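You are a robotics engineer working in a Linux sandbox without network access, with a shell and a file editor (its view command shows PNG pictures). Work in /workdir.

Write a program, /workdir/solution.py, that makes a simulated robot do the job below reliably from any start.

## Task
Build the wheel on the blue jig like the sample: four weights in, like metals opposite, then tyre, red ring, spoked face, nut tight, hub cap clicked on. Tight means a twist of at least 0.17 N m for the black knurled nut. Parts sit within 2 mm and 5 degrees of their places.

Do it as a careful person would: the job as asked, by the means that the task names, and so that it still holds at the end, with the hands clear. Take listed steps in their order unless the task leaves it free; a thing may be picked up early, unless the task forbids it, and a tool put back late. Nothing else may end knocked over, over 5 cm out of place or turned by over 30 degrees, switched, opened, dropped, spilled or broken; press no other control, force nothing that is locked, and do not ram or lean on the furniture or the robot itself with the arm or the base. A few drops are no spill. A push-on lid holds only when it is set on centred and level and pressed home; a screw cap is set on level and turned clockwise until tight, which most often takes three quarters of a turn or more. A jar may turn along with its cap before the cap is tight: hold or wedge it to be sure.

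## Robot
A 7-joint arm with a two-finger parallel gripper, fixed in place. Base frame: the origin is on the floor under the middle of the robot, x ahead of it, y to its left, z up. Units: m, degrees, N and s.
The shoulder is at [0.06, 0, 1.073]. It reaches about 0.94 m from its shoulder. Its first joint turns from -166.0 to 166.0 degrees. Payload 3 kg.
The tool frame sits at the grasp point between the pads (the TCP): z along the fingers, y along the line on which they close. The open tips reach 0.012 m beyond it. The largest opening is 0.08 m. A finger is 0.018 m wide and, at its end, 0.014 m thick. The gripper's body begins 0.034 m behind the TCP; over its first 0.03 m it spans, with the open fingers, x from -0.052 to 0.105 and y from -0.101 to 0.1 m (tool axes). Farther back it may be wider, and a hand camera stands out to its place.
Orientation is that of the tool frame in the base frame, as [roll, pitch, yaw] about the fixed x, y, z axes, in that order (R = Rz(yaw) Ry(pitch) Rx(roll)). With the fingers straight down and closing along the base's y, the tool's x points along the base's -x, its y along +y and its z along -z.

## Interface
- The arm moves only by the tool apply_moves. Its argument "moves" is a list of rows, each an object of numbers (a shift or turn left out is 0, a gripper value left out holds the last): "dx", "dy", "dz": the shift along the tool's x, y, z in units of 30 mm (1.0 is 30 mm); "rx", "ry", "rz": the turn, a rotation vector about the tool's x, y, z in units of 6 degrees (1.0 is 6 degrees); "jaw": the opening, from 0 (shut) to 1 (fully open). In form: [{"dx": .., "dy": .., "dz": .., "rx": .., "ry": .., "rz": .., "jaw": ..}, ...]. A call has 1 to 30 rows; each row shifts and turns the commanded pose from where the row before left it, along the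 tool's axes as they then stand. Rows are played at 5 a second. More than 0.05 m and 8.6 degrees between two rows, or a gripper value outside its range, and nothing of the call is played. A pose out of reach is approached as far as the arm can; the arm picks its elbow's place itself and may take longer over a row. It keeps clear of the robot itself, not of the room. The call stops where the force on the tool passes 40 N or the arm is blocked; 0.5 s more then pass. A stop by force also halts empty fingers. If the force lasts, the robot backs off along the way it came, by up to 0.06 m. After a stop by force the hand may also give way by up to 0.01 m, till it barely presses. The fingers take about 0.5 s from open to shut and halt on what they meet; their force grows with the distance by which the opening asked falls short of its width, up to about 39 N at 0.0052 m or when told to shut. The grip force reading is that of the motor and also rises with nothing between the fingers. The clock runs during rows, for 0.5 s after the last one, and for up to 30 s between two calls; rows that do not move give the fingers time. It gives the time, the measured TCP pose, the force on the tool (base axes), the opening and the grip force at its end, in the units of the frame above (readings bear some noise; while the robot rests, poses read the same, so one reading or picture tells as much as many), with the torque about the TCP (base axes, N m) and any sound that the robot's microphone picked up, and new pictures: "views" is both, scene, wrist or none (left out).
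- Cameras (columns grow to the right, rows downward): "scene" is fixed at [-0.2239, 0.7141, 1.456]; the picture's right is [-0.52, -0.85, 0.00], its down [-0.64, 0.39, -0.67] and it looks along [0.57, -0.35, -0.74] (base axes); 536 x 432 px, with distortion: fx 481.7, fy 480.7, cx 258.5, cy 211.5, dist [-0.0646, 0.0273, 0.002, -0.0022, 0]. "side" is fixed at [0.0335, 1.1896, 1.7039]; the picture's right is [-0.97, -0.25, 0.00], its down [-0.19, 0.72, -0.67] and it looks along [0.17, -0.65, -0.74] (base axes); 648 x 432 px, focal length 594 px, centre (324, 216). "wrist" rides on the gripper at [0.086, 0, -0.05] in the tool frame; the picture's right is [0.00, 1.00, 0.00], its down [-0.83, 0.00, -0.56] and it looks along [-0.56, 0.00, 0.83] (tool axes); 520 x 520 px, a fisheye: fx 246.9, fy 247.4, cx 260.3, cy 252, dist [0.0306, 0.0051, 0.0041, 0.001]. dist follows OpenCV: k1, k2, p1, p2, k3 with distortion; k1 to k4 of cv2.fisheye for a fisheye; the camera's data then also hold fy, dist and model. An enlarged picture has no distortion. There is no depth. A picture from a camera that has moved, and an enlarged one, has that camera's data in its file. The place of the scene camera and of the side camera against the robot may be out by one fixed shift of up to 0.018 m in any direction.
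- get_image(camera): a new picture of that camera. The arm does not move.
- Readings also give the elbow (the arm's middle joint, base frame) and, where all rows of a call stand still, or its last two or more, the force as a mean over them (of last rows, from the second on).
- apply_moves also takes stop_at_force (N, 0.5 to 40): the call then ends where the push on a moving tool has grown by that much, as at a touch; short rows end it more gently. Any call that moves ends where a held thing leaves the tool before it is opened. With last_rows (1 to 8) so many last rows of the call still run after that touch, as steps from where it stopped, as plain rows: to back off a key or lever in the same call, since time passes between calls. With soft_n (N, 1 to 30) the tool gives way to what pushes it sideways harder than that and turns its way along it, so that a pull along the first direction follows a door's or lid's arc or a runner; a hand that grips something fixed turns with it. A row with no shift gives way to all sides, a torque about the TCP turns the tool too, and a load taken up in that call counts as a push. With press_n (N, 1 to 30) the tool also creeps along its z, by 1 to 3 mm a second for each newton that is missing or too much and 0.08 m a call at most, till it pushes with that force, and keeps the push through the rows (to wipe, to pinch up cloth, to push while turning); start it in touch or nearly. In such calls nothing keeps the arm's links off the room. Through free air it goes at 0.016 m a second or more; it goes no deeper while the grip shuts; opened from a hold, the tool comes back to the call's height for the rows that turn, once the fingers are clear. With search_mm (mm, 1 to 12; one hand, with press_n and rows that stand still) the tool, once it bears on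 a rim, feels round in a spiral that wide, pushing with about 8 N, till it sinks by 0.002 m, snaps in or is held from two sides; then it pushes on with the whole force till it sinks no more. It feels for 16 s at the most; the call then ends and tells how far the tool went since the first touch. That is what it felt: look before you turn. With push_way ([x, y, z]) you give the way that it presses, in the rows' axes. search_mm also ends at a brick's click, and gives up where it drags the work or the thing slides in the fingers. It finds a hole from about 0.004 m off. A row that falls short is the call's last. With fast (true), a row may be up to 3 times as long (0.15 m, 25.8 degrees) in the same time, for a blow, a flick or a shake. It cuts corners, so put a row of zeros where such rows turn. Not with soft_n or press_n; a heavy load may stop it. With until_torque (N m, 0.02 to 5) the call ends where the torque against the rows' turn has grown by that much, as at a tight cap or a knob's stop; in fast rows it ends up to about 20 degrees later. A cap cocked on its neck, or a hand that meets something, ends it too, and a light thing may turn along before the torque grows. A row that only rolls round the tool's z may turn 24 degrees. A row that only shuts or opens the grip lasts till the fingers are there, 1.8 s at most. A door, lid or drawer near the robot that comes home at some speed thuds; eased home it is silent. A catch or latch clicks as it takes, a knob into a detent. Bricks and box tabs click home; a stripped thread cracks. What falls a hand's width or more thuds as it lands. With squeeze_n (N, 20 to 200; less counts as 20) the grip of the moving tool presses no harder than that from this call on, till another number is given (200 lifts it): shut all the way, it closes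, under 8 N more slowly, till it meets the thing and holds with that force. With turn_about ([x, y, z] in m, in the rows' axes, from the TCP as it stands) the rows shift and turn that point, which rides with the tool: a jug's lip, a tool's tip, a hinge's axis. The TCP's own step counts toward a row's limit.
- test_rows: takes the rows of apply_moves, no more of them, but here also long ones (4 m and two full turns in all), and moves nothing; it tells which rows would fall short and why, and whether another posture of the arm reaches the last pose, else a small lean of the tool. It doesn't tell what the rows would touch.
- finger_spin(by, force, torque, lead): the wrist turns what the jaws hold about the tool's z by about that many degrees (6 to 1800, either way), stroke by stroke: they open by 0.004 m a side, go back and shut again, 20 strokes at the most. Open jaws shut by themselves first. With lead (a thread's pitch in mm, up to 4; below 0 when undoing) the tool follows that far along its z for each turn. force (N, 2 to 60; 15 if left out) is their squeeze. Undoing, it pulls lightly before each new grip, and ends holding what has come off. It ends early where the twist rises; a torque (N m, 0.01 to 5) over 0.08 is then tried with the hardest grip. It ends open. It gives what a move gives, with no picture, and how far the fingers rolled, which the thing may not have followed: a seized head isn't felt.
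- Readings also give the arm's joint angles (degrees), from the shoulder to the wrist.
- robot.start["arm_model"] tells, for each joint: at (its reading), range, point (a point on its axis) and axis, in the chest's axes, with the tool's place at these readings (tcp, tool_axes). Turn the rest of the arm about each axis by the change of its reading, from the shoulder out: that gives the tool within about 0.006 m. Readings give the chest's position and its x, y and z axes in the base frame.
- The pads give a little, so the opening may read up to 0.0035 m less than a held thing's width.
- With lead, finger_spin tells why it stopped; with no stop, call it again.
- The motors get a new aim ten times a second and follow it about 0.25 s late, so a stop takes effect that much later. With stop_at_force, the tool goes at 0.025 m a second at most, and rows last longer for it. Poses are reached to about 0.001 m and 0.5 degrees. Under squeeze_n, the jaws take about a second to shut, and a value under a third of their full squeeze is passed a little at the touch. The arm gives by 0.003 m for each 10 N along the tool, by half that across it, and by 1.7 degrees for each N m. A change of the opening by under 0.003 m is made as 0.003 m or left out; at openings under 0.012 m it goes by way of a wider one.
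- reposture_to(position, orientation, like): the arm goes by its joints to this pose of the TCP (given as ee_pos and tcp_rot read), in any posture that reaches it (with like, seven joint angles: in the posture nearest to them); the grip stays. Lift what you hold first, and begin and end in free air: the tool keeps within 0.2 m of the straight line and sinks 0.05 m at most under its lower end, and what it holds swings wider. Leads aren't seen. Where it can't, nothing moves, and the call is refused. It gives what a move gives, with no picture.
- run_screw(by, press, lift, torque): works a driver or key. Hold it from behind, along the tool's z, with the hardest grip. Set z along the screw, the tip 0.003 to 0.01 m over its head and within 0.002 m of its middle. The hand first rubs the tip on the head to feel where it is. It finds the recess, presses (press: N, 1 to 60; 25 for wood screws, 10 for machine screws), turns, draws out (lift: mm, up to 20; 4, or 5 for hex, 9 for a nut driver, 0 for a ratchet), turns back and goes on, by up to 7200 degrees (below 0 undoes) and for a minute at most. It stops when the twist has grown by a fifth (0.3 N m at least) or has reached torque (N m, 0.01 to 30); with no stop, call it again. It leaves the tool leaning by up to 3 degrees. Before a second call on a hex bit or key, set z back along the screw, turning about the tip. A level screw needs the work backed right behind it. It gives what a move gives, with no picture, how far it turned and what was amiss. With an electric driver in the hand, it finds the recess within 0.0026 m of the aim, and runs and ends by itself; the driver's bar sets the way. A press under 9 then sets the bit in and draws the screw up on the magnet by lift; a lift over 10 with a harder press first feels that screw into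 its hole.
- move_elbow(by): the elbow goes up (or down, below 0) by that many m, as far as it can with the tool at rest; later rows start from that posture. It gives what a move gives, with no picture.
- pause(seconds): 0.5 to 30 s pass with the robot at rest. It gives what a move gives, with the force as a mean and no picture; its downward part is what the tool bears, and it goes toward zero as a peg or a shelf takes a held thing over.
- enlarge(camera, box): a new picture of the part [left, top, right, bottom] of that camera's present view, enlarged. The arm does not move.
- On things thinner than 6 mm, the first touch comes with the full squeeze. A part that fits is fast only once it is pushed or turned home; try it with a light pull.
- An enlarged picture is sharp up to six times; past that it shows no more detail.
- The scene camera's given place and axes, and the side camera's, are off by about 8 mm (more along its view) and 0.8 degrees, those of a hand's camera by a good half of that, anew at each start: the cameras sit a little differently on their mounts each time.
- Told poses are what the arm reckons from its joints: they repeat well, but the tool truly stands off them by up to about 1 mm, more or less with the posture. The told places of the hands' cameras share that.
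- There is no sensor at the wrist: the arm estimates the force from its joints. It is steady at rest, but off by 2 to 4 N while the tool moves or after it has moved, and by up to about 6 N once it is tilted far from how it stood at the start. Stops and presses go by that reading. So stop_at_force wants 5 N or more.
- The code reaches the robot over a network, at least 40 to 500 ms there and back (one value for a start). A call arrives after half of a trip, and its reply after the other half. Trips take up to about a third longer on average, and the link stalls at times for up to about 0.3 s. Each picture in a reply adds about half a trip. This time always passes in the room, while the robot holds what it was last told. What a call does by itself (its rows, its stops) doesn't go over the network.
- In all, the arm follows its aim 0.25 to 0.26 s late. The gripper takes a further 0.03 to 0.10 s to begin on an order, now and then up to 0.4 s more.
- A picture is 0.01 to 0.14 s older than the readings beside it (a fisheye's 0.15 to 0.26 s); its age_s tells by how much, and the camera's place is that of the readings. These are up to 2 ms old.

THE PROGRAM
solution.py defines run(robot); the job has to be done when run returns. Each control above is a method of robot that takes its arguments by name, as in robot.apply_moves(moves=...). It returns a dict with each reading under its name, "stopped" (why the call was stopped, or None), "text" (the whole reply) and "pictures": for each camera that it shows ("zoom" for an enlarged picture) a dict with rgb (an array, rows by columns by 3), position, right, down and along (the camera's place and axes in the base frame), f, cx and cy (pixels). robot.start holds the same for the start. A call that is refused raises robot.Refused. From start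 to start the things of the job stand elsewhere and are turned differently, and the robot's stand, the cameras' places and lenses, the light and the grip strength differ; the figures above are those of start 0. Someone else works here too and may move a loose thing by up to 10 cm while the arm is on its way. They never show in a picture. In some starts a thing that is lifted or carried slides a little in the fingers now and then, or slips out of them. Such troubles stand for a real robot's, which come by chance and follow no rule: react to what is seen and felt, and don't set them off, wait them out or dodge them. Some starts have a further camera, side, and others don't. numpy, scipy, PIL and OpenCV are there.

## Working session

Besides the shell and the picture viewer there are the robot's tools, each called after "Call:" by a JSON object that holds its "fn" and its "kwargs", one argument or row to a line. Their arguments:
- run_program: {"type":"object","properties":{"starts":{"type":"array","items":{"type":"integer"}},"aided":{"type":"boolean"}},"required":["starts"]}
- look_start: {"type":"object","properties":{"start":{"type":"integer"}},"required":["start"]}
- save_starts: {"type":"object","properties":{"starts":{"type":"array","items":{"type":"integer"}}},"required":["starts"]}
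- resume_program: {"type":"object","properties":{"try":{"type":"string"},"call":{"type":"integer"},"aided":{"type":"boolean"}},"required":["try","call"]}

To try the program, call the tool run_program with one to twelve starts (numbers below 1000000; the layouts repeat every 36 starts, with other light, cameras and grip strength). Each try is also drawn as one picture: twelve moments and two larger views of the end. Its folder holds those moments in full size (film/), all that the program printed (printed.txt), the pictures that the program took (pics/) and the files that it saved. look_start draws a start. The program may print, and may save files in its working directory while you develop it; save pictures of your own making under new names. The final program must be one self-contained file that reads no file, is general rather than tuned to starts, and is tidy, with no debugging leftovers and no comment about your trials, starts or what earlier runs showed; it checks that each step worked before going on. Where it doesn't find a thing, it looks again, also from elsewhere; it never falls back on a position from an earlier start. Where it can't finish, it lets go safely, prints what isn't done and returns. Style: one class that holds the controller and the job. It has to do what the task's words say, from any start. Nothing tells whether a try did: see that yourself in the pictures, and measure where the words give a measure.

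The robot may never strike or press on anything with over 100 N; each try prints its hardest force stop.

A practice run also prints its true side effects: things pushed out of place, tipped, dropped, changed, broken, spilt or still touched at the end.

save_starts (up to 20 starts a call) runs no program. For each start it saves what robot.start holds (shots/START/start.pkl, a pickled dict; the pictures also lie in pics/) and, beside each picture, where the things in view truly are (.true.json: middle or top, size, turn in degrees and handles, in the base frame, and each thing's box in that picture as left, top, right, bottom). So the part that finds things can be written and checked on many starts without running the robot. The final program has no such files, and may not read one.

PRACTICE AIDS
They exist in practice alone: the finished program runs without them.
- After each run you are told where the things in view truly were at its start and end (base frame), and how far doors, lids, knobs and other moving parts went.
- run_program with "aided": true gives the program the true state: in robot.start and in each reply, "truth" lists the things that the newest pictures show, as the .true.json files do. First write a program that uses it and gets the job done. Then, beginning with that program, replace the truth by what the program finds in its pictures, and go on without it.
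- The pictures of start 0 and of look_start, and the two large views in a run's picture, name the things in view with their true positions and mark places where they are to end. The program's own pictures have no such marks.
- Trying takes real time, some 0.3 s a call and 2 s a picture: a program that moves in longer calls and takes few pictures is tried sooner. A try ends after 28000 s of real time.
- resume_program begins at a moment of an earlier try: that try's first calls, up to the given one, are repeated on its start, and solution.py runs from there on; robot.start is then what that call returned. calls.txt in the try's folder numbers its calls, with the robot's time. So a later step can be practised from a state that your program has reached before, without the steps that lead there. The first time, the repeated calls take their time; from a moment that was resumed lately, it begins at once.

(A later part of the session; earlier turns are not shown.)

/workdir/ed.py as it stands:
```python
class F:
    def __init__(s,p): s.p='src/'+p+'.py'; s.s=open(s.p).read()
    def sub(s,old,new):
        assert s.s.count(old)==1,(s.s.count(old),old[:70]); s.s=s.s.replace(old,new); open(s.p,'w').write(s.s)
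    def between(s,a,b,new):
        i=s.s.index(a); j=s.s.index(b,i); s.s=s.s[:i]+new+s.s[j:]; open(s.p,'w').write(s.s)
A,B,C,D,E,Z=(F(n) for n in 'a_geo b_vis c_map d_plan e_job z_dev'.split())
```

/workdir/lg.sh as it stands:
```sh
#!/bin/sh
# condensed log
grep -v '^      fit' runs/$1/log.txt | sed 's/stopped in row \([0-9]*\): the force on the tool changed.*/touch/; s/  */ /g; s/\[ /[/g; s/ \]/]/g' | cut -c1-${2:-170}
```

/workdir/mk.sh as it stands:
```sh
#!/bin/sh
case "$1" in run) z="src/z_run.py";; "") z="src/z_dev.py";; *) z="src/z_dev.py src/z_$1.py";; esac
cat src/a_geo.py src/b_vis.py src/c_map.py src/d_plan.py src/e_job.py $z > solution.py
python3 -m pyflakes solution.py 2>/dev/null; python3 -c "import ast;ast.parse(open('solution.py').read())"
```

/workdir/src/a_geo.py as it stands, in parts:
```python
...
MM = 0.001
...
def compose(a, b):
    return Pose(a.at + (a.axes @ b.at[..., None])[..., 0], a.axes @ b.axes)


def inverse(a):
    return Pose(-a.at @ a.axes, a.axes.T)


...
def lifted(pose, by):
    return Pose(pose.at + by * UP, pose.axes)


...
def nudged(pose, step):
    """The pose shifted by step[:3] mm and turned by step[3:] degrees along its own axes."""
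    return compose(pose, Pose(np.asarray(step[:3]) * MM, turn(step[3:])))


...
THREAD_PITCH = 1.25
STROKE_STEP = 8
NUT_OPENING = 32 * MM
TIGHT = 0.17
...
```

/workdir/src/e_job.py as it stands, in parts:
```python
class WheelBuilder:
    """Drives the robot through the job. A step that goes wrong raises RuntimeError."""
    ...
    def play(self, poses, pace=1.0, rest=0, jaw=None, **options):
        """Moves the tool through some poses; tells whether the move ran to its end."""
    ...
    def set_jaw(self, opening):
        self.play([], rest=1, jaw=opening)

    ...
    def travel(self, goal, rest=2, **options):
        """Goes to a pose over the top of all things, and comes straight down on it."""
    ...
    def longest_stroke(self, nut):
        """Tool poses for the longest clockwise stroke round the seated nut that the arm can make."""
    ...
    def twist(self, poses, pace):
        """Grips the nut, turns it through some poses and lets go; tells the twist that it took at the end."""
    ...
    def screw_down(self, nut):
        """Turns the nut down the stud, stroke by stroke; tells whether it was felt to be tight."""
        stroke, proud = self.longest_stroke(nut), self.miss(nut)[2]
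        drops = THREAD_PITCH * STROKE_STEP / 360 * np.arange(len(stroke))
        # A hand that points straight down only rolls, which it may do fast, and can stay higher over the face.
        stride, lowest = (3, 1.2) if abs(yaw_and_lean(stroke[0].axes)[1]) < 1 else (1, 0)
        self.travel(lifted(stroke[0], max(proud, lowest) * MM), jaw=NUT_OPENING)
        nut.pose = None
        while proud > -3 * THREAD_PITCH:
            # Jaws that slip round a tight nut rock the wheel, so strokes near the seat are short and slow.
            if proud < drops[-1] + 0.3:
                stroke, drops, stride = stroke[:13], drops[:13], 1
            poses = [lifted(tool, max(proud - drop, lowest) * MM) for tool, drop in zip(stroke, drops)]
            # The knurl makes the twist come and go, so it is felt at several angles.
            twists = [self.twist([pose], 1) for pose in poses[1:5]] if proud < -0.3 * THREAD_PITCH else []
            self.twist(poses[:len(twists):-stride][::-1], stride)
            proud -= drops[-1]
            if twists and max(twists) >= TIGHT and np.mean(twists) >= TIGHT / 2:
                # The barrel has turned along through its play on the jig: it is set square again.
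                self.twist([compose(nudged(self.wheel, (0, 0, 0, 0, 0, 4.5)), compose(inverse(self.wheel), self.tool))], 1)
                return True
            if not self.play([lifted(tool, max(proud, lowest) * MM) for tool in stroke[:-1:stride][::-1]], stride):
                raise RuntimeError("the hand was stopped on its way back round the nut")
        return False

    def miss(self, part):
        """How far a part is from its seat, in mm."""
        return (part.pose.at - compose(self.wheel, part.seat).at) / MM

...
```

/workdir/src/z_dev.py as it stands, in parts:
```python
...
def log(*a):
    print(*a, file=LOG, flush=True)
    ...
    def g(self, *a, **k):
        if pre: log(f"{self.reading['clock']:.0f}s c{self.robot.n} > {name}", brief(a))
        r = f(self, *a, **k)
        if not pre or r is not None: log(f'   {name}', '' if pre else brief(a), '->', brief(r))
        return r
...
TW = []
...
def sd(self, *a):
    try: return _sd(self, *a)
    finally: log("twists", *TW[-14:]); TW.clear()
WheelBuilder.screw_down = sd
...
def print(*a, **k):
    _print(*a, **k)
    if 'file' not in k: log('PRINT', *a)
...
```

```bash
cd /workdir && grep -h -E "^(stroke|twists|wheel)" runs/057_start*/log.txt | cut -c1-150; sh lg.sh 057_start184 170 | tail -22; cat src/z_nut.py
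```

```text
wheel [445.1 768.8 765.9] 0.86 0
stroke 10 lean -24 swings 217 145
twists -1| 10| 8| -10| -7| 7| 21| 34| 13 23 21 15 42| -2
wheel [394.3 720.3 765.9] 0.794 0
stroke 36 lean 0 swings 375 95
twists -7| 1| 2| 5| -4| 0| 11| 3| 17 17 15 9 7| -13
wheel [494.5 620.9 765.7] 0.758 0
stroke 36 lean 0 swings 377 97
twists 12| 4| 7| -9 26 14 0 22| 20 20 2 15 6| 6
wheel [545.7 619.8 766. ] 0.787 0
stroke 36 lean 0 swings 372 92
twists -8| 3| -7| 2| -2| -6| 5| 34| 11 31 26 14 29| -7
wheel [544.1 619.5 766. ] 0.786 0
stroke 36 lean 0 swings 372 92
twists 0| 5| 0| 3| -2| -1| 0| 10| 6 18 20 14 22| -8
wheel [717.8 159.7 766. ] 0.677 -45
stroke 36 lean 0 swings 370 90
twists 0| -4| 3| 2| -9| 3| 14| 42| 43 36 17 13 14| 4
wheel [394.7 619.3 766. ] 0.704 0
stroke 36 lean 0 swings 370 90
twists -1| -3| -1| -2| 4| 0| 9| 33| 30 17 2 17 13| -1
wheel [494.7 669.2 766. ] 0.798 0
stroke 36 lean 0 swings 375 95
twists 2| -4| -8| -10| -3| -5| 8| 18| 9 28 9 24 15| -1
wheel [344.7 569.5 766. ] 0.637 0
stroke 36 lean 0 swings 377 97
twists 1| 0| -3| -2| 5| 8| 13| 37| 44 26 17 26 17| 1
wheel [444.6 671.  765.9] 0.773 0
stroke 36 lean 0 swings 372 92
twists 4| 4| -9| 6| 5| 2| 7| 14| 11 23 5 7 -5| 1
wheel [395.2 620.5 766.2] 0.705 0
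stroke 36 lean 0 swings 370 90
twists 3 9 14 13| 11 -3 4 15 25| 9 6 -3 17 10|
wheel [395.2 769.2 766. ] 0.839 0
stroke 15 lean -24 swings 238 126
twists 4| 9| 3| -7 12 17 -4 4| 8 17 21 12 13| 3
 plan face -> cost 5 w 50 held 5.5 lean 0>0 roll 0 sw 300>301 tilt 0>0
 sight face 8 -> [163. 608.7 750.] t0 0.8183
FOUND face [-0.1 0.1 0.5] t0.1 f81 TRUE [-0.2 -0.8 50.] t0 err [0.2 0.9 0.7]
292s c216 > fit_part nut
 plan nut -> cost 1 w 24 held 5.8 lean 0>0 roll 0 sw 304>301 tilt 0>0
 sight nut 8 -> [392.3 463.8 750.] t0 0.5198
309s c230 > screw_down nut
stroke 36 lean 0 swings 370 90
 c335 {} at [395.4 620.4 837.5] F [2.8, 0.6, 8.3] T [0.38, 0.34, 0.27] w 0.024 21.7 
 c337 {} at [396.2 619.1 837.3] F [4.2, -2.0, 9.8] T [-0.15, 0.29, 0.09] w 0.024 21.7 
 c346 {} at [395. 620. 835.9] F [-2.8, 0.1, -8.1] T [0.09, -0.01, 0.21] w 0.024 21.7 
 screw_down -> False
twists 3 9 14 13| 11 -3 4 15 25| 9 6 -3 17 10|
FOUND nut [-0.3 0.7 -0.] t0.4 f89 TRUE [-0. -0.1 60.7] t0 err [-0.3 0.8 0.6]
PRINT The nut is down, but its twist wasn't felt to reach 0.17 N m.
596s c389 > fit_part cap
 plan cap -> cost 9 w 20 held 4.5 lean 0>0 roll 0 sw 240>301 tilt 0>0
 sight cap 8 -> [393.7 724.8 750.] t0 0.9069
 c402 {'stop_at_force': 25} at [395.1 620. 846.3] F [-3.4, -4.7, 18.7] T [0.09, 0.18, 0.08] w 0.0192 22.2 ['heard: snap'] snap
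FOUND cap [-0.3 0.6 -0.1] t0.1 f97 TRUE [-0. -0.1 69.7] t0 err [-0.3 0.8 0.2]
PRINT Not done: nut
mount [-0.9 3.3 2.5 0.5 -0. -0.3] wheel [395. 620.1 766.3] cpu 54.715379898

ANG = {}
def nut_angle(b):
    r = b.robot.r.get_image(camera='wrist'); g = {x['name'].split()[-1]: x for x in r['truth']}
    if 'nut' not in g or 'barrel' not in g: return None
    return g['barrel']['yaw'] - g['nut']['yaw'], (g['nut']['centre'][2] - g['barrel']['centre'][2]) / MM
_tw2 = WheelBuilder.twist
def tw2(self, poses, pace):
    if 'last' not in ANG:
        ANG['last'], z = nut_angle(self); ANG['sum'] = 0; ANG['fing'] = 0; ANG['sw'] = None; TW.append(f'z{z:.1f}')
    s0 = swing(self.tool); r = _tw2(self, poses, pace); ANG['fing'] += s0 - swing(self.tool); ANG['part'] = ANG.get('part', 0) + s0 - swing(self.tool)
    if len(poses) > 1 and (a := nut_angle(self)):
        d = (a[0] - ANG['last'] + 40) % 360 - 40; ANG['last'] = a[0]; ANG['sum'] += d
        TW.append(f"[{d:.0f}/{ANG['part']:.0f} S{ANG['sum']:.0f} z{a[1]:.1f}]"); ANG['part'] = 0
    return r
WheelBuilder.twist = tw2
```

```bash
cd /workdir && sh lg.sh 057_start182 170 | grep -v "^ plan\|^ sight" | head -40; echo; sh lg.sh 057_start183 170 | grep -v "^ sight" | head -40
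```

```text
wheel [344.7 569.5 766.] 0.637 0
137s c79 > fit_part brass
FOUND brass [0.2 -0.3 -0.] t0.3 f35 TRUE [16.3 0.5 27.9] t0 err [-0.1 -0.7 0.1]
165s c99 > fit_part brass
FOUND brass [0.3 0.1 0.] t0.9 f42 TRUE [-16. 0.8 28.2] t0 err [0.1 -0.5 -0.1]
194s c119 > fit_part steel
FOUND steel [-0.1 -0.3 -0.] t0.3 f49 TRUE [0.5 15.5 28.1] t0 err [-0.4 0.2 -0.1]
224s c139 > fit_part steel
FOUND steel [-0.5 -0.2 0.] t0.7 f58 TRUE [0.1 -15.3 28.1] t0 err [-0.7 -0.9 -0.1]
256s c159 > fit_part tyre
 c162 {} at [232.6 476.9 800.3] F [-0.2, -0.1, 1.6] T [0.16, -0.03, 0.09] w 0.034 0.0 touch
 c163 {'stop_at_force': 10} at [232.5 477. 800.4] F [1.1, -0.1, 0.2] T [0.1, 0.04, 0.04] w 0.034 0.1 touch
PRINT Trying again: the hand met something beside the tyre
269s c166 > fit_part tyre
269s c166 > search 
FOUND tyre [-147.7 -112.4 -25.9] t0.0 f61 TRUE [-147.9 -112.3 2.1] t0 err [0.2 -0.1 0.]
FOUND tyre [-0.1 -0.3 -0.] t0.2 f69 TRUE [0.1 0.7 28.1] t0 err [-0.2 -1. -0.1]
306s c191 > fit_part ring
FOUND ring [-0.1 0.5 -0.2] t0.1 f77 TRUE [0.2 1.3 46.] t0 err [-0.3 -0.9 -0.]
335s c210 > fit_part face
 c216 {} at [247.9 536.1 846.6] F [-0.1, 0.7, -1.0] T [0.04, -0.09, 0.02] w 0.0 32.0 stopped in row 5: the held thing left the tool; the commanded pose is now the measure
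PRINT Trying again: the spoked face slipped out of the fingers
351s c220 > fit_part face
351s c220 > search 
FOUND face [-124.1 -38.1 -61.7] t0.0 f80 TRUE [-123.8 -37.7 -12.] t0 err [-0.3 -0.4 0.5]
FOUND face [0.3 -0.6 0.5] t0.1 f88 TRUE [0.3 0.4 50.] t0 err [0.1 -0.9 0.7]
390s c245 > fit_part nut
410s c259 > screw_down nut
stroke 36 lean 0 swings 377 97
 screw_down -> True
twists 1| 0| -3| -2| 5| 8| 13| 37| 44 26 17 26 17| 1
FOUND nut [-0. -0.2 -0.1] t0.1 f96 TRUE [0.1 0.8 60.9] t0 err [-0.1 -1. 0.4]
528s c309 > fit_part cap
 c322 {'stop_at_force': 25} at [345.4 570.2 847.4] F [-3.9, -8.4, 21.2] T [-0.13, -0.05, 0.14] w 0.0183 40.7 ['heard: snap'] snap
FOUND cap [-0. -0.2 -0.1] t0.1 f104 TRUE [0.3 0.4 69.9] t0 err [-0.3 -0.6 0.]
PRINT The wheel is built.
mount [-2.1 -3.2 6.2 -0.3 0.2 0.3] wheel [344.7 569.6 766.1] cpu 56.746133798

wheel [444.6 671. 765.9] 0.773 0
 plan tyre -> cost 8 w 25 held 9.4 lean 17>17 roll 0 sw 301>299 tilt 0>0
 plan tyre -> cost 8 w 25 held 9.4 lean 17>17 roll 0 sw 301>299 tilt 0>0
106s c78 > fit_part brass
 plan brass -> cost 2 w 12 held 9.4 lean 10>10 roll 0 sw 332>301 tilt 0>0
FOUND brass [0.2 -0.1 -0.] t0.1 f35 TRUE [16.5 -1.1 28.1] t0 err [-0.3 1. -0.1]
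129s c98 > fit_part brass
 plan brass -> cost 1 w 12 held 10.1 lean 0>0 roll 0 sw 303>299 tilt 0>0
FOUND brass [-0.1 0.2 -0.] t0.4 f42 TRUE [-15. -1.5 27.7] t0 err [-1.1 1.6 0.3]
150s c118 > fit_part steel
 plan steel -> cost 1 w 12 held 10.1 lean 0>0 roll 0 sw 297>209 tilt 0>0
 c124 {} at [423.3 534.4 823.1] F [-0.1, 1.2, -1.1] T [-0.06, -0.19, 0.08] w 0.0 15.9 stopped in row 6: the held thing left the tool; the commanded pose is now the measur
PRINT Trying again: the steel weight slipped out of the fingers
163s c128 > fit_part steel
163s c128 > search 
FOUND steel [-42.1 -171.6 -25.3] t90.0 f47 TRUE [-33. -146.5 -10.3] t90 err [-0.9 1. 0.]
169s c134 > move_away steel
 plan steel -> cost 60 w 26 held 26.0 lean 2>20 roll 0 sw 265>297 tilt 90>90
178s c137 > put_down 
 c143 {} at [537.7 522.9 765.5] F [-0.4, 0.6, 0.5] T [-0.16, -0.04, 0.05] w 0.0254 19.9 touch
 move_away -> True
188s c145 > search 
FOUND steel [97. -178.4 -25.3] t90.0 f53 TRUE [101. -150.5 -10.3] t90 err [-0.7 0.7 0.]
194s c151 > move_away steel
 plan steel -> cost 40 w 12 held 10.1 lean -31>51 roll -0 sw 208>297 tilt 90>8
PRINT Trying again: the fingers didn't close on the steel weight
209s c158 > fit_part steel
209s c158 > search 
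FOUND steel [121. -121. -25.3] t90.0 f69 TRUE [127. -94.5 -10.3] t90 err [-0.3 1.2 0.]
235s c178 > move_away steel
 plan steel -> cost 40 w 12 held 10.1 lean -31>51 roll -0 sw 196>297 tilt 90>8
250s c181 > put_down 
 c185 {} at [526.5 514.6 767.9] F [0.9, -0.4, -1.2] T [0.08, -0.3, -0.16] w 0.0109 19.9 touch
 move_away -> True
 plan steel -> cost 1 w 12 held 10.1 lean 0>0 roll 0 sw 301>209 tilt 0>0
FOUND steel [-0.2 -0.1 -0.1] t0.4 f77 TRUE [0.2 15.1 28.1] t180 err [-0.5 0.9 -0.2]
285s c208 > fit_part steel
 plan steel -> cost 1 w 12 held 10.1 lean 0>0 roll 0 sw 301>211 tilt 0>0
FOUND steel [0.2 0.1 0.] t0.0 f87 TRUE [0.4 -17.2 28.2] t0 err [-0.2 1.3 -0.2]
309s c228 > fit_part tyre
```

```bash
cd /workdir && cat > t.py <<'EOF'
from ed import *
E.between('        nut.pose = None\n        while proud', '    def miss(self, part):', '''        nut.pose, hardest = None, 0.0
        while True:
            # Jaws that slip round a tight nut rock the wheel, so strokes near the seat are short and slow.
            if proud < drops[-1] + 0.3:
                stroke, drops, stride = stroke[:13], drops[:13], 1
            poses = [lifted(tool, max(proud - drop, lowest) * MM) for tool, drop in zip(stroke, drops)]
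            # The knurl makes the twist come and go, so it is felt at several angles.
            twists = [self.twist([pose], 1) for pose in poses[1:5]] if proud < -0.3 * THREAD_PITCH else []
            hardest = max([hardest, *twists, self.twist(poses[:len(twists):-stride][::-1], stride)])
            proud -= drops[-1]
            if proud < -3 * THREAD_PITCH or twists and max(twists) >= TIGHT and np.mean(twists) >= TIGHT / 2:
                break
            if not self.play([lifted(tool, max(proud, lowest) * MM) for tool in stroke[:-1:stride][::-1]], stride):
                raise RuntimeError("the hand was stopped on its way back round the nut")
        # The barrel has turned along through its play on the jig: it is set square again.
        self.twist([compose(nudged(self.wheel, (0, 0, 0, 0, 0, 4.5)), compose(inverse(self.wheel), self.tool))], 1)
        return hardest >= TIGHT

''')
Z.sub('log("twists", *TW[-14:])', 'log("twists", *TW)')
EOF
python3 t.py; sh mk.sh nut
```

```text
(no output)
```

Call:
{"fn": "run_program", "kwargs": {
  "starts": [184,171,172],
  "aided": true
}}

```text
start 184: the program ran to its end; ended at 472 s after 326 calls; force stops 0; side effects: none; picture: runs/058_start184/film.png
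truly, at the start (base frame, m): brass wheel weight middle [0.075, 0.557, 0.763], turned 88.0 degrees; brass wheel weight middle [0.074, 0.677, 0.763], turned 148.0 degrees; steel wheel weight middle [0.09, 0.636, 0.763], turned -91.0 degrees; steel wheel weight middle [0.162, 0.665, 0.763], turned -160.0 degrees; knobbly crawler tyre middle [0.282, 0.552, 0.768], turned -35.0 degrees; red bead ring middle [0.111, 0.495, 0.754], turned -74.0 degrees; spoked wheel face middle [0.163, 0.608, 0.754], turned 0.0 degrees; black knurled nut middle [0.392, 0.463, 0.757], turned -76.0 degrees; yellow hub cap middle [0.393, 0.724, 0.755], turned -176.0 degrees
truly, at the end (base frame, m): brass wheel weight middle [0.379, 0.621, 0.794], turned 63.0 degrees; brass wheel weight middle [0.412, 0.62, 0.794], turned 102.0 degrees; steel wheel weight middle [0.396, 0.604, 0.794], turned 159.0 degrees; steel wheel weight middle [0.395, 0.636, 0.794], turned 90.0 degrees; knobbly crawler tyre middle [0.396, 0.62, 0.794], turned -38.0 degrees; red bead ring middle [0.396, 0.62, 0.812], turned -95.0 degrees; spoked wheel face middle [0.396, 0.62, 0.816], turned -19.0 degrees; black knurled nut middle [0.395, 0.62, 0.827], turned -101.0 degrees; yellow hub cap middle [0.395, 0.62, 0.836], turned -123.0 degrees; grey rim barrel middle [0.395, 0.62, 0.799], turned 0.0 degrees; wooden weight block middle [0.257, 0.658, 0.756], turned 0.0 degrees; sample sign middle [0.56, 0.575, 0.763], turned 0.0 degrees; finished sample wheel middle [0.56, 0.67, 0.788], turned 0.0 degrees; steel parts dish middle [0.28, 0.785, 0.771], turned 0.0 degrees; parts scale tare button middle [0.555, 0.784, 0.769], slid to -0.0 (shut 0.0, open 0.002); parts scale middle [0.5, 0.87, 0.759], turned 0.0 degrees
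truly, parts that move: brake knob turns from -120 (shut) to 120 (open) degrees: -0 at the start, -0 to -0 on the way, -0 at the end; top amber parts case right latch turns from 0 (shut) to 90 (open) degrees: -0 at the start, -0 to -0 on the way, -0 at the end; middle amber parts case right latch turns from 0 (shut) to 90 (open) degrees: -0 at the start, -0 to -0 on the way, -0 at the end; parts scale tare button slides from 0 (shut) to 2 (open) mm: -0 at the start, -0 to -0 on the way, -0 at the end
The wheel is built.

start 171: the program ran to its end; ended at 601 s after 401 calls; force stops 0; side effects: none; picture: runs/058_start171/film.png
truly, at the start (base frame, m): brass wheel weight middle [0.312, 0.684, 0.763], turned 133.0 degrees; brass wheel weight middle [0.346, 0.623, 0.763], turned -21.0 degrees; steel wheel weight middle [0.381, 0.709, 0.763], turned 151.0 degrees; steel wheel weight middle [0.458, 0.758, 0.767], turned 0.0 degrees; knobbly crawler tyre middle [0.421, 0.629, 0.768], turned 5.0 degrees; red bead ring middle [0.273, 0.574, 0.754], turned -64.0 degrees; spoked wheel face middle [0.288, 0.749, 0.754], turned 60.0 degrees; black knurled nut middle [0.235, 0.68, 0.757], turned -94.0 degrees; yellow hub cap middle [0.374, 0.542, 0.755], turned -100.0 degrees
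truly, at the end (base frame, m): brass wheel weight middle [0.529, 0.72, 0.794], turned 124.0 degrees; brass wheel weight middle [0.561, 0.72, 0.794], turned -3.0 degrees; steel wheel weight middle [0.546, 0.704, 0.794], turned -146.0 degrees; steel wheel weight middle [0.545, 0.736, 0.794], turned 48.0 degrees; knobbly crawler tyre middle [0.546, 0.72, 0.794], turned 21.0 degrees; red bead ring middle [0.545, 0.72, 0.812], turned -25.0 degrees; spoked wheel face middle [0.546, 0.72, 0.816], turned 124.0 degrees; black knurled nut middle [0.545, 0.72, 0.827], turned -96.0 degrees; yellow hub cap middle [0.545, 0.72, 0.836], turned -44.0 degrees; grey rim barrel middle [0.545, 0.72, 0.799], turned 0.0 degrees; wooden weight block middle [0.407, 0.757, 0.756], turned -1.0 degrees; sample sign middle [0.71, 0.675, 0.763], turned 0.0 degrees; finished sample wheel middle [0.71, 0.77, 0.788], turned 0.0 degrees; steel parts dish middle [0.43, 0.885, 0.771], turned 0.0 degrees; parts scale tare button middle [0.705, 0.884, 0.769], slid to -0.0 (shut 0.0, open 0.002); parts scale middle [0.65, 0.97, 0.759], turned 0.0 degrees
truly, parts that move: brake knob turns from -120 (shut) to 120 (open) degrees: -0 at the start, -0 to -0 on the way, -0 at the end; steering rate knob turns from -120 (shut) to 120 (open) degrees: -0 at the start, -0 to -0 on the way, -0 at the end; throttle rate knob turns from -120 (shut) to 120 (open) degrees: -0 at the start, -0 to -0 on the way, -0 at the end; steering trim knob turns from -120 (shut) to 120 (open) degrees: -0 at the start, -0 to -0 on the way, -0 at the end; throttle trim knob turns from -120 (shut) to 120 (open) degrees: -0 at the start, -0 to -0 on the way, -0 at the end; parts scale tare button slides from 0 (shut) to 2 (open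) mm: -0 at the start, -0 to -0 on the way, -0 at the end
The wheel is built.

start 172: the program ran to its end; ended at 436 s after 312 calls; force stops 0; side effects: none; picture: runs/058_start172/film.png
truly, at the start (base frame, m): brass wheel weight middle [0.13, 0.713, 0.763], turned -47.0 degrees; brass wheel weight middle [0.192, 0.651, 0.763], turned 74.0 degrees; steel wheel weight middle [0.183, 0.703, 0.763], turned 163.0 degrees; steel wheel weight middle [0.3, 0.708, 0.763], turned 17.0 degrees; knobbly crawler tyre middle [0.267, 0.635, 0.768], turned 0.0 degrees; red bead ring middle [0.083, 0.646, 0.754], turned -74.0 degrees; spoked wheel face middle [0.046, 0.737, 0.754], turned -101.0 degrees; black knurled nut middle [0.154, 0.609, 0.757], turned 106.0 degrees; yellow hub cap middle [0.245, 0.709, 0.755], turned -117.0 degrees
truly, at the end (base frame, m): brass wheel weight middle [0.379, 0.72, 0.794], turned -71.0 degrees; brass wheel weight middle [0.411, 0.72, 0.794], turned 53.0 degrees; steel wheel weight middle [0.395, 0.704, 0.794], turned 42.0 degrees; steel wheel weight middle [0.395, 0.736, 0.794], turned 83.0 degrees; knobbly crawler tyre middle [0.395, 0.721, 0.794], turned -9.0 degrees; red bead ring middle [0.395, 0.721, 0.812], turned -101.0 degrees; spoked wheel face middle [0.395, 0.721, 0.816], turned -167.0 degrees; black knurled nut middle [0.395, 0.72, 0.827], turned 73.0 degrees; yellow hub cap middle [0.395, 0.72, 0.836], turned -145.0 degrees; grey rim barrel middle [0.395, 0.72, 0.799], turned 0.0 degrees; wooden weight block middle [0.257, 0.758, 0.756], turned 0.0 degrees; sample sign middle [0.56, 0.675, 0.763], turned 0.0 degrees; finished sample wheel middle [0.56, 0.77, 0.788], turned 0.0 degrees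; steel parts dish middle [0.28, 0.885, 0.771], turned 0.0 degrees; parts scale tare button middle [0.555, 0.884, 0.769], slid to -0.0 (shut 0.0, open 0.002); parts scale middle [0.5, 0.97, 0.759], turned 0.0 degrees
truly, parts that move: brake knob turns from -120 (shut) to 120 (open) degrees: -0 at the start, -0 to -0 on the way, -0 at the end; throttle rate knob turns from -120 (shut) to 120 (open) degrees: -0 at the start, -0 to -0 on the way, -0 at the end; parts scale tare button slides from 0 (shut) to 2 (open) mm: -0 at the start, -0 to -0 on the way, -0 at the end
The wheel is built.
```

```bash
cd /workdir && grep -h -E "^(stroke|twists)" runs/058_start*/log.txt; grep -h -E "^(twists)" runs/05[0-5]_start*/log.txt | grep " S" | cut -c1-420 | tail -6
```

```text
stroke 10 lean -30 swings 216 144
twists z36.0 -6| [69/72 S69 z36.0] 0| [74/73 S143 z36.0] -2| [68/73 S211 z35.0] 4| [73/73 S284 z35.0] -5| [72/72 S356 z35.0] -5| [70/72 S426 z35.0] 8| [73/72 S499 z34.0] 4| [71/72 S570 z34.0] 0| [73/72 S643 z34.0] -5| [73/73 S716 z34.0] -3| [69/72 S785 z33.0] 2| [75/73 S860 z33.0] 7| [72/73 S932 z33.0] -1| [72/72 S1004 z33.0] -7| [74/73 S1078 z32.0] -3| [69/73 S1147 z32.0] -1| [71/72 S1218 z32.0] -4| [71/73 S1289 z32.0] -6| [73/72 S1362 z31.0] 8| [73/73 S1435 z31.0] 0| [72/73 S1507 z31.0] -8| [73/72 S1580 z31.0] -1| [70/72 S1650 z30.0] -1| [73/73 S1723 z30.0] 0| [73/72 S1796 z30.0] 3| [73/72 S1869 z30.0] 4| [72/72 S1941 z29.0] 4| [70/73 S2011 z29.0] -20| [71/72 S2082 z29.0] 3| [70/72 S2152 z29.0] 5| [47/72 S2199 z28.0] 15| [1/72 S2200 z28.0] 22 15 0 18 7| [3/72 S2203 z28.0] 2
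stroke 36 lean 0 swings 375 95
twists z36.0 0| [275/280 S275 z35.0] 3| [280/281 S555 z34.0] 2| [280/281 S835 z33.0] 4| [281/281 S1116 z32.0] -5| [280/281 S1396 z31.0] -5| [280/281 S1676 z30.0] -1| [281/281 S1957 z29.0] 1| [96/97 S2053 z29.0] 5| [88/96 S2141 z29.0] 11| [48/96 S2189 z28.0] 10 6 7 17 12| [2/96 S2191 z28.0] 6
stroke 36 lean 0 swings 370 90
twists z36.0 -5| [270/280 S270 z35.0] -4| [279/280 S549 z34.0] 0| [281/282 S830 z33.0] 1| [280/281 S1110 z32.0] -4| [279/282 S1389 z31.0] 5| [280/280 S1669 z30.0] 4| [280/281 S1949 z29.0] 5| [96/97 S2045 z29.0] 4| [95/96 S2140 z29.0] 0| [46/96 S2186 z29.0] 7 5 9 2 -5| [4/97 S2190 z28.0] 2 23 5 6 7| [1/97 S2191 z28.0] -3
twists z36.0 20| [110/113 S110 z36.0] 0| [111/113 S221 z35.0] -4| [113/112 S334 z35.0] -2| [110/112 S444 z35.0] -3| [111/112 S555 z34.0] -2| [111/112 S666 z34.0] 0| [112/111 S778 z33.0] -14| [110/112 S888 z33.0] -9| [111/112 S999 z33.0] 2| [115/112 S1114 z32.0] 2| [112/113 S1226 z32.0] -19| [110/112 S1336 z31.0] -1| [111/112 S1447 z31.0] -16| [113/112 S1560 z31.0] 3| [112/112 S1672 z30.0] 3| [108/113 S1780 z30.0] -1|
twists z36.0 -6| [106/112 S106 z36.0] -7| [111/112 S217 z35.0] -13| [114/112 S331 z35.0] 2| [112/112 S443 z35.0] 2| [111/112 S554 z34.0] -9| [112/112 S666 z34.0] 14| [112/112 S778 z33.0] -9| [112/113 S890 z33.0] -1| [113/112 S1003 z33.0] -1| [112/112 S1115 z32.0] 16| [113/113 S1228 z32.0] 6| [112/113 S1340 z31.0] -1| [110/113 S1450 z31.0] -14| [113/112 S1563 z31.0] -6| [112/113 S1675 z30.0] -2| [113/112 S1788 z30.0] 
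twists z36.0 3| [275/279 S275 z35.0] 9| [282/281 S557 z34.0] 6| [280/281 S837 z33.0] -8| [281/281 S1118 z32.0] 5| [281/281 S1399 z31.0] 4| [280/281 S1679 z30.0] -1| [280/282 S1959 z29.0] 3| [97/98 S2056 z29.0] 6| [95/96 S2151 z29.0] 37| [69/96 S2220 z28.0] 31 26 6 6 25| [13/96 S2233 z28.0] 15
twists z36.0 -3| [279/280 S279 z35.0] -6| [278/281 S557 z34.0] -9| [280/281 S837 z33.0] -11| [281/281 S1118 z32.0] -1| [278/281 S1396 z31.0] 0| [281/282 S1677 z30.0] 8| [281/281 S1958 z29.0] -2| [95/97 S2053 z29.0] 11| [88/96 S2141 z29.0] 19| [70/96 S2211 z28.0] 13 4 27 20 13| [3/96 S2214 z28.0] 7
```

```bash
cd /workdir && cat > src/z_curve.py <<'EOF'

def nut_angle(b):
    r = b.robot.r.get_image(camera='wrist'); g = {x['name'].split()[-1]: x for x in r['truth']}
    if 'nut' not in g or 'barrel' not in g: return None
    return g['barrel']['yaw'] - g['nut']['yaw']
def screw(self, nut):
    stroke, proud = self.longest_stroke(nut), self.miss(nut)[2]
    drops = THREAD_PITCH * STROKE_STEP / 360 * np.arange(len(stroke))
    self.travel(lifted(stroke[0], max(proud, 1.2) * MM), jaw=NUT_OPENING)
    last, S = nut_angle(self), 0
    while S < 2040:
        n = min(len(stroke), int((2090 - S) / 8))
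        poses = [lifted(t, max(proud - d, 1.2) * MM) for t, d in zip(stroke[:n], drops)]
        self.twist(poses[:0:-3][::-1], 3); proud -= drops[n - 1]
        a = nut_angle(self); S += (a - last + 40) % 360 - 40; last = a
        self.play([lifted(t, max(proud, 1.2) * MM) for t in stroke[:n - 1:3][::-1]], 3)
    log('CURVE base', S, self.reading['torque'][2]); self.set_jaw(0)
    for i in range(56):
        self.reading = self.robot.apply_moves(moves=[{'rz': 3 / 6}, {}, {}, {}])
        t = self.reading['torque'][2]; a = nut_angle(self); S += (a - last + 40) % 360 - 40; last = a
        log('CURVE', S, t, self.reading['grip_width'], self.reading['grip_force'], self.reading['tcp_rot'][2], self.reading['stopped'])
    self.set_jaw(NUT_OPENING); log('CURVE open', self.reading['torque'][2])
    raise KeyboardInterrupt
WheelBuilder.screw_down = screw
_b = WheelBuilder.build
def bb(self):
    try: _b(self)
    except KeyboardInterrupt: pass
WheelBuilder.build = bb
EOF
sh mk.sh curve
```

```text
(no output)
```

Call:
{"fn": "run_program", "kwargs": {
  "starts": [179,174,184],
  "aided": true
}}

```text
start 179: the program ran to its end; ended at 509 s after 391 calls; force stops 0; side effects: none; picture: runs/059_start179/film.png
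truly, at the start (base frame, m): brass wheel weight middle [0.604, 0.37, 0.763], turned -11.0 degrees; brass wheel weight middle [0.576, 0.274, 0.763], turned -47.0 degrees; steel wheel weight middle [0.62, 0.249, 0.763], turned 116.0 degrees; steel wheel weight middle [0.516, 0.317, 0.763], turned 82.0 degrees; knobbly crawler tyre middle [0.57, 0.164, 0.768], turned -32.0 degrees; red bead ring middle [0.4, 0.307, 0.754], turned 86.0 degrees; spoked wheel face middle [0.507, 0.41, 0.754], turned -134.0 degrees; black knurled nut middle [0.612, 0.079, 0.757], turned 67.0 degrees; yellow hub cap middle [0.505, 0.232, 0.755], turned 32.0 degrees; fresh cell middle [0.587, 0.474, 0.759], turned -45.0 degrees; fresh cell middle [0.6, 0.461, 0.759], turned -45.0 degrees; fresh cell middle [0.573, 0.488, 0.759], turned -45.0 degrees; fresh cell middle [0.56, 0.501, 0.759], turned -45.0 degrees; wooden weight block middle [0.647, 0.284, 0.756], turned -45.0 degrees; cell tray middle [0.58, 0.481, 0.759], turned -45.0 degrees; brake knob middle [0.383, 0.7, 0.909], turned to -0.0 degrees (shut -120.0, open 120.0)
truly, at the end (base frame, m): brass wheel weight middle [0.728, 0.147, 0.794], turned -29.0 degrees; brass wheel weight middle [0.708, 0.171, 0.794], turned -66.0 degrees; steel wheel weight middle [0.73, 0.169, 0.794], turned 8.0 degrees; steel wheel weight middle [0.705, 0.149, 0.794], turned -31.0 degrees; knobbly crawler tyre middle [0.718, 0.159, 0.794], turned -40.0 degrees; red bead ring middle [0.718, 0.158, 0.812], turned 48.0 degrees; spoked wheel face middle [0.718, 0.159, 0.816], turned -179.0 degrees; black knurled nut middle [0.718, 0.159, 0.827], turned -45.0 degrees; yellow hub cap middle [0.505, 0.232, 0.755], turned 32.0 degrees; grey rim barrel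 middle [0.718, 0.159, 0.799], turned -50.0 degrees; wooden weight block middle [0.647, 0.284, 0.756], turned -45.0 degrees; finished sample wheel middle [0.87, 0.078, 0.788], turned -45.0 degrees; sample sign middle [0.803, 0.011, 0.763], turned -45.0 degrees; steel parts dish middle [0.753, 0.357, 0.771], turned -45.0 degrees; parts scale tare button middle [0.947, 0.162, 0.769], slid to -0.0 (shut 0.0, open 0.002); parts scale middle [0.969, 0.262, 0.759], turned -45.0 degrees
truly, parts that move: brake knob turns from -120 (shut) to 120 (open) degrees: -0 at the start, -0 to -0 on the way, -0 at the end; top amber parts case right latch turns from 0 (shut) to 90 (open) degrees: -0 at the start, -0 to -0 on the way, -0 at the end; middle amber parts case right latch turns from 0 (shut) to 90 (open) degrees: -0 at the start, -0 to -0 on the way, -0 at the end; parts scale tare button slides from 0 (shut) to 2 (open) mm: -0 at the start, -0 to -0 on the way, -0 at the end
Trying again: the tyre is no longer where it was

start 174: the program ran to its end; ended at 538 s after 383 calls; force stops 0; side effects: none; picture: runs/059_start174/film.png
truly, at the start (base frame, m): brass wheel weight middle [0.435, 0.366, 0.763], turned -51.0 degrees; brass wheel weight middle [0.483, 0.223, 0.763], turned -14.0 degrees; steel wheel weight middle [0.512, 0.104, 0.763], turned 15.0 degrees; steel wheel weight middle [0.405, 0.34, 0.763], turned -136.0 degrees; knobbly crawler tyre middle [0.57, 0.192, 0.768], turned -61.0 degrees; red bead ring middle [0.476, 0.318, 0.754], turned -93.0 degrees; spoked wheel face middle [0.527, 0.4, 0.754], turned -42.0 degrees; black knurled nut middle [0.654, 0.109, 0.757], turned 105.0 degrees; yellow hub cap middle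 [0.4, 0.275, 0.755], turned -149.0 degrees; brake knob middle [0.383, 0.7, 0.909], turned to -0.0 degrees (shut -120.0, open 120.0); steering rate knob middle [0.378, 0.722, 0.919], turned to -0.0 degrees (shut -120.0, open 120.0); steering trim knob middle [0.372, 0.744, 0.929], turned to -0.0 degrees (shut -120.0, open 120.0); throttle rate knob middle [0.396, 0.726, 0.919], turned to -0.0 degrees (shut -120.0, open 120.0); throttle trim knob middle [0.391, 0.748, 0.929], turned to -0.0 degrees (shut -120.0, open 120.0); transmitter middle [0.379, 0.76, 0.846], turned -76.0 degrees; throttle trigger middle [0.371, 0.787, 0.871], turned to 0.0 degrees (shut 0.0, open 22.0)
truly, at the end (base frame, m): brass wheel weight middle [0.707, 0.171, 0.794], turned -81.0 degrees; brass wheel weight middle [0.728, 0.147, 0.794], turned -32.0 degrees; steel wheel weight middle [0.73, 0.17, 0.794], turned -74.0 degrees; steel wheel weight middle [0.706, 0.149, 0.794], turned 100.0 degrees; knobbly crawler tyre middle [0.718, 0.16, 0.794], turned -68.0 degrees; red bead ring middle [0.718, 0.16, 0.812], turned -126.0 degrees; spoked wheel face middle [0.718, 0.16, 0.816], turned -95.0 degrees; black knurled nut middle [0.718, 0.159, 0.827], turned -31.0 degrees; yellow hub cap middle [0.4, 0.275, 0.755], turned -149.0 degrees; grey rim barrel middle [0.718, 0.159, 0.799], turned -48.0 degrees; wooden weight block middle [0.647, 0.284, 0.756], turned -45.0 degrees; finished sample wheel middle [0.87, 0.078, 0.788], turned -45.0 degrees; sample sign middle [0.803, 0.011, 0.763], turned -45.0 degrees; steel parts dish middle [0.753, 0.357, 0.771], turned -45.0 degrees; parts scale tare button middle [0.947, 0.162, 0.769], slid to -0.0 (shut 0.0, open 0.002); parts scale middle [0.969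, 0.262, 0.759], turned -45.0 degrees
truly, parts that move: brake knob turns from -120 (shut) to 120 (open) degrees: -0 at the start, -0 to -0 on the way, -0 at the end; steering rate knob turns from -120 (shut) to 120 (open) degrees: -0 at the start, -0 to -0 on the way, -0 at the end; steering trim knob turns from -120 (shut) to 120 (open) degrees: -0 at the start, -0 to -0 on the way, -0 at the end; throttle rate knob turns from -120 (shut) to 120 (open) degrees: -0 at the start, -0 to -0 on the way, -0 at the end; throttle trim knob turns from -120 (shut) to 120 (open) degrees: -0 at the start, -0 to -0 on the way, -0 at the end; throttle trigger turns from 0 (shut) to 22 (open) degrees: 0 at the start, 0 to 0 on the way, 0 at the end; top amber parts case right latch turns from 0 (shut) to 90 (open) degrees: -0 at the start, -0 to -0 on the way, -0 at the end; middle amber parts case right latch turns from 0 (shut) to 90 (open) degrees: -0 at the start, -0 to -0 on the way, -0 at the end

start 184: the program ran to its end; ended at 493 s after 393 calls; force stops 0; side effects: none; picture: runs/059_start184/film.png
truly, at the start (base frame, m): brass wheel weight middle [0.075, 0.557, 0.763], turned 88.0 degrees; brass wheel weight middle [0.074, 0.677, 0.763], turned 148.0 degrees; steel wheel weight middle [0.09, 0.636, 0.763], turned -91.0 degrees; steel wheel weight middle [0.162, 0.665, 0.763], turned -160.0 degrees; knobbly crawler tyre middle [0.282, 0.552, 0.768], turned -35.0 degrees; red bead ring middle [0.111, 0.495, 0.754], turned -74.0 degrees; spoked wheel face middle [0.163, 0.608, 0.754], turned 0.0 degrees; black knurled nut middle [0.392, 0.463, 0.757], turned -76.0 degrees; yellow hub cap middle [0.393, 0.724, 0.755], turned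 -176.0 degrees
truly, at the end (base frame, m): brass wheel weight middle [0.379, 0.621, 0.794], turned 53.0 degrees; brass wheel weight middle [0.411, 0.619, 0.794], turned 113.0 degrees; steel wheel weight middle [0.395, 0.604, 0.794], turned 145.0 degrees; steel wheel weight middle [0.396, 0.636, 0.794], turned 85.0 degrees; knobbly crawler tyre middle [0.395, 0.62, 0.794], turned -39.0 degrees; red bead ring middle [0.396, 0.62, 0.812], turned -105.0 degrees; spoked wheel face middle [0.396, 0.62, 0.816], turned -22.0 degrees; black knurled nut middle [0.395, 0.62, 0.828], turned -99.0 degrees; yellow hub cap middle [0.393, 0.724, 0.755], turned -176.0 degrees; grey rim barrel middle [0.395, 0.62, 0.799], turned -3.0 degrees; wooden weight block middle [0.257, 0.658, 0.756], turned 0.0 degrees; finished sample wheel middle [0.56, 0.67, 0.788], turned 0.0 degrees; sample sign middle [0.56, 0.575, 0.763], turned 0.0 degrees; steel parts dish middle [0.28, 0.785, 0.771], turned 0.0 degrees; parts scale tare button middle [0.555, 0.784, 0.769], slid to -0.0 (shut 0.0, open 0.002); parts scale middle [0.5, 0.87, 0.759], turned 0.0 degrees
truly, parts that move: brake knob turns from -120 (shut) to 120 (open) degrees: -0 at the start, -0 to -0 on the way, -0 at the end; top amber parts case right latch turns from 0 (shut) to 90 (open) degrees: -0 at the start, -0 to -0 on the way, -0 at the end; middle amber parts case right latch turns from 0 (shut) to 90 (open) degrees: -0 at the start, -0 to -0 on the way, -0 at the end; parts scale tare button slides from 0 (shut) to 2 (open) mm: -0 at the start, -0 to -0 on the way, -0 at the end
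Trying again: the tyre slipped out of the fingers
```

```bash
cd /workdir && for s in 179 174 184; do echo == $s; grep CURVE runs/059_start$s/log.txt | awk '{printf "%s:%s(%s) ", $2,$3,$4*1000}'; echo; done
```

```text
== 179
base:2077.0(-80) 2081.0:-0.12(23.6) 2083.0:-0.09(23.6) 2086.0:-0.09(23.6) 2089.0:-0.08(23.6) 2093.0:-0.1(23.6) 2096.0:-0.08(23.6) 2098.0:-0.02(23.6) 2102.0:0.01(23.6) 2105.0:0.0(23.6) 2106.0:0.04(23.6) 2110.0:0.05(23.6) 2112.0:0.01(23.6) 2115.0:-0.01(23.6) 2119.0:0.0(23.6) 2122.0:-0.05(23.6) 2124.0:-0.02(23.6) 2127.0:0.04(23.6) 2131.0:0.01(23.6) 2134.0:-0.04(23.6) 2137.0:-0.02(23.6) 2139.0:-0.01(23.6) 2143.0:-0.01(23.6) 2145.0:-0.02(23.6) 2148.0:0.09(23.6) 2151.0:0.13(23.6) 2154.0:0.08(23.6) 2157.0:0.06(23.6) 2160.0:0.08(23.6) 2163.0:0.04(23.6) 2166.0:0.09(23.6) 2169.0:0.07(23.6) 2171.0:0.14(23.6) 2174.0:0.15(23.6) 2177.0:0.23(23.6) 2180.0:0.18(23.6) 2183.0:0.2(23.6) 2186.0:0.15(23.6) 2189.0:0.16(23.6) 2192.0:0.13(23.6) 2195.0:0.11(23.6) 2198.0:0.11(23.6) 2201.0:0.11(23.6) 2204.0:0.21(23.6) 2207.0:0.18(23.6) 2210.0:0.2(23.6) 2213.0:0.19(23.6) 2216.0:0.17(23.6) 2218.0:0.21(23.6) 2221.0:0.19(23.6) 2224.0:0.28(23.6) 2225.0:0.32(23.9) 2226.0:0.22(23.9) 2226.0:0.27(23.9) 2227.0:0.29(23.9) 2228.0:0.21(23.9) 2228.0:0.18(23.6) open:0.02(0) 
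== 174
base:2081.0(50) 2084.0:0.08(23.5) 2087.0:-0.04(23.5) 2090.0:-0.05(23.5) 2093.0:0.09(23.5) 2096.0:0.08(23.5) 2098.0:0.11(23.5) 2102.0:0.03(23.5) 2105.0:-0.11(23.5) 2108.0:-0.04(23.5) 2111.0:0.03(23.5) 2114.0:0.09(23.5) 2117.0:0.12(23.5) 2120.0:0.07(23.5) 2123.0:-0.04(23.5) 2125.0:0.13(23.5) 2129.0:0.02(23.5) 2131.0:0.08(23.5) 2134.0:0.0(23.5) 2136.0:0.12(23.5) 2140.0:0.07(23.5) 2143.0:0.12(23.5) 2145.0:0.11(23.5) 2148.0:0.14(23.5) 2151.0:0.17(23.5) 2154.0:0.12(23.5) 2157.0:0.13(23.5) 2160.0:0.04(23.5) 2163.0:0.22(23.5) 2166.0:0.16(23.5) 2169.0:0.16(23.5) 2172.0:0.12(23.5) 2175.0:0.13(23.5) 2177.0:0.1(23.5) 2180.0:0.2(23.5) 2183.0:0.14(23.5) 2185.0:0.24(23.5) 2188.0:0.2(23.5) 2191.0:0.14(23.5) 2194.0:0.21(23.5) 2197.0:0.24(23.5) 2200.0:0.17(23.5) 2202.0:0.28(23.5) 2205.0:0.21(23.5) 2208.0:0.18(23.5) 2210.0:0.2(23.5) 2214.0:0.27(23.5) 2216.0:0.05(23.5) 2219.0:0.34(23.5) 2221.0:0.33(23.5) 2224.0:0.3(23.5) 2226.0:0.23(23.5) 2229.0:0.3(23.5) 2232.0:0.39(23.5) 2234.0:0.4(23.5) 2237.0:0.38(23.5) 2239.0:0.45(23.5) open:0.1(0) 
== 184
base:2071.0(70) 2074.0:-0.03(24.3) 2077.0:-0.03(24.3) 2080.0:0.1(24.3) 2083.0:0.25(24.3) 2086.0:0.22(24.3) 2089.0:0.14(24.3) 2091.0:0.1(24.3) 2094.0:0.0(24.3) 2097.0:-0.01(24.3) 2100.0:0.06(24.3) 2103.0:0.11(24.3) 2106.0:0.11(24.3) 2109.0:0.06(24.3) 2111.0:0.07(24.3) 2113.0:0.13(24.3) 2116.0:0.2(24.3) 2119.0:0.29(24.3) 2122.0:0.28(24.3) 2122.0:0.24(24) 2122.0:0.19(24) 2122.0:0.06(23.7) 2125.0:0.13(23.7) 2127.0:0.14(23.7) 2130.0:0.18(23.7) 2133.0:0.09(23.7) 2135.0:0.07(23.7) 2138.0:0.23(23.7) 2141.0:0.25(23.7) 2144.0:0.24(23.7) 2146.0:0.26(23.7) 2149.0:0.31(23.7) 2152.0:0.34(23.7) 2155.0:0.3(23.7) 2157.0:0.29(23.7) 2161.0:0.3(23.7) 2163.0:0.24(23.7) 2166.0:0.21(23.7) 2168.0:0.09(23.7) 2171.0:0.09(23.7) 2174.0:0.18(23.7) 2177.0:0.21(23.7) 2179.0:0.14(24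) 2179.0:0.23(24) 2179.0:0.22(24.3) 2180.0:0.17(24.3) 2180.0:0.25(24.3) 2180.0:0.2(24.3) 2180.0:0.23(24.3) 2180.0:0.17(24) 2180.0:0.07(23.7) 2180.0:0.11(23.7) 2181.0:0.26(23.7) 2182.0:0.33(23.7) 2184.0:0.45(23.7) 2185.0:0.34(24) 2186.0:0.3(24) open:0.15(0) 
```

```bash
cd /workdir && grep -n "get_image" runs/058_start184/calls.txt | tail -5 | cut -c1-150; sed -n '283,300p' runs/058_start184/calls.txt | cut -c1-170; python3 - <<'EOF'
import numpy as np
for s in (179,174):
    d=np.array([[float(x) for x in l.split()[1:3]] for l in open(f'runs/059_start{s}/log.txt') if l.startswith('CURVE 2')])
    d=d[d[:,0]<2225.5] if s==179 else d
    for seat in (2120,2137,2160):
        A=np.c_[np.ones(len(d)),np.maximum(d[:,0]-seat,0)]; x,r,*_=np.linalg.lstsq(A,d[:,1],rcond=None); print(s,seat,x.round(4),np.sqrt(r/len(d)).round(3),'T2190',round(x[1]*(2190-seat),3))
EOF
```

```text
264:264 376.0 s get_image
268:268 385.7 s get_image
272:272 393.5 s get_image
284:284 411.2 s get_image
296:296 429.5 s get_image
283 411.1 s apply_moves
284 411.2 s get_image
285 414.6 s apply_moves
286 416.2 s apply_moves
287 417.8 s apply_moves
288 419.1 s apply_moves
289 420.1 s apply_moves
290 421.5 s apply_moves
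291 422.9 s apply_moves
292 424.3 s apply_moves
293 425.3 s apply_moves
294 428.0 s apply_moves
295 429.4 s apply_moves
296 429.5 s get_image
297 431.1 s apply_moves
298 432.1 s apply_moves
299 433.1 s apply_moves
300 434.4 s apply_moves
179 2120 [-0.0319  0.0026] [0.047] T2190 0.184
179 2137 [-0.0143  0.0031] [0.05] T2190 0.162
179 2160 [0.0097 0.0039] [0.062] T2190 0.118
174 2120 [0.0301 0.0025] [0.064] T2190 0.176
174 2137 [0.0483 0.0029] [0.065] T2190 0.152
174 2160 [0.07   0.0037] [0.069] T2190 0.111
```

```bash
cd /workdir && cat > x_nut.py <<'EOF'
import numpy as np
def run(robot):
    S = {'last': None, 'sum': 0}
    def angle():
        r = robot.get_image(camera='wrist'); g = {x['name'].split()[-1]: x for x in r['truth']}
        a = g['barrel']['yaw'] - g['nut']['yaw']
        S['sum'] = 2090 + (a + 100) % 360 - 100
        return f"{S['sum']:.0f}/b{g['barrel']['yaw']:.0f}"
    def mv(rows, **k):
        r = robot.apply_moves(moves=rows, **k)
        if r['stopped']: print('STOP', r['stopped'][:80])
        return r
    def stroke(step, total=96, shift={}, back={}, **k):
        n = int(total / step)
        if shift: mv([shift])
        mv([{'jaw': 0}])
        r = mv([{'rz': step / 6}] * n, **k); mv([{'jaw': 0.4}]); mv([{'rz': -total / 24}] * 4 if total <= 96 else [{'rz': -4}] * int(total / 24))
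        if back: mv([back])
        return f"{angle()}(F{np.abs(r['ft_force']).max():.0f})"
    print('start', angle(), robot.start['ee_pos'], robot.start['tcp_rot'], robot.start['grip_width'])
    PLAN
EOF
sed 's/PLAN/print("slow", [stroke(8) for _ in range(8)]); print("med", [stroke(24) for _ in range(6)]); print("fast", [stroke(48, fast=True) for _ in range(4)])/' x_nut.py > solution.py
```

```text
(no output)
```

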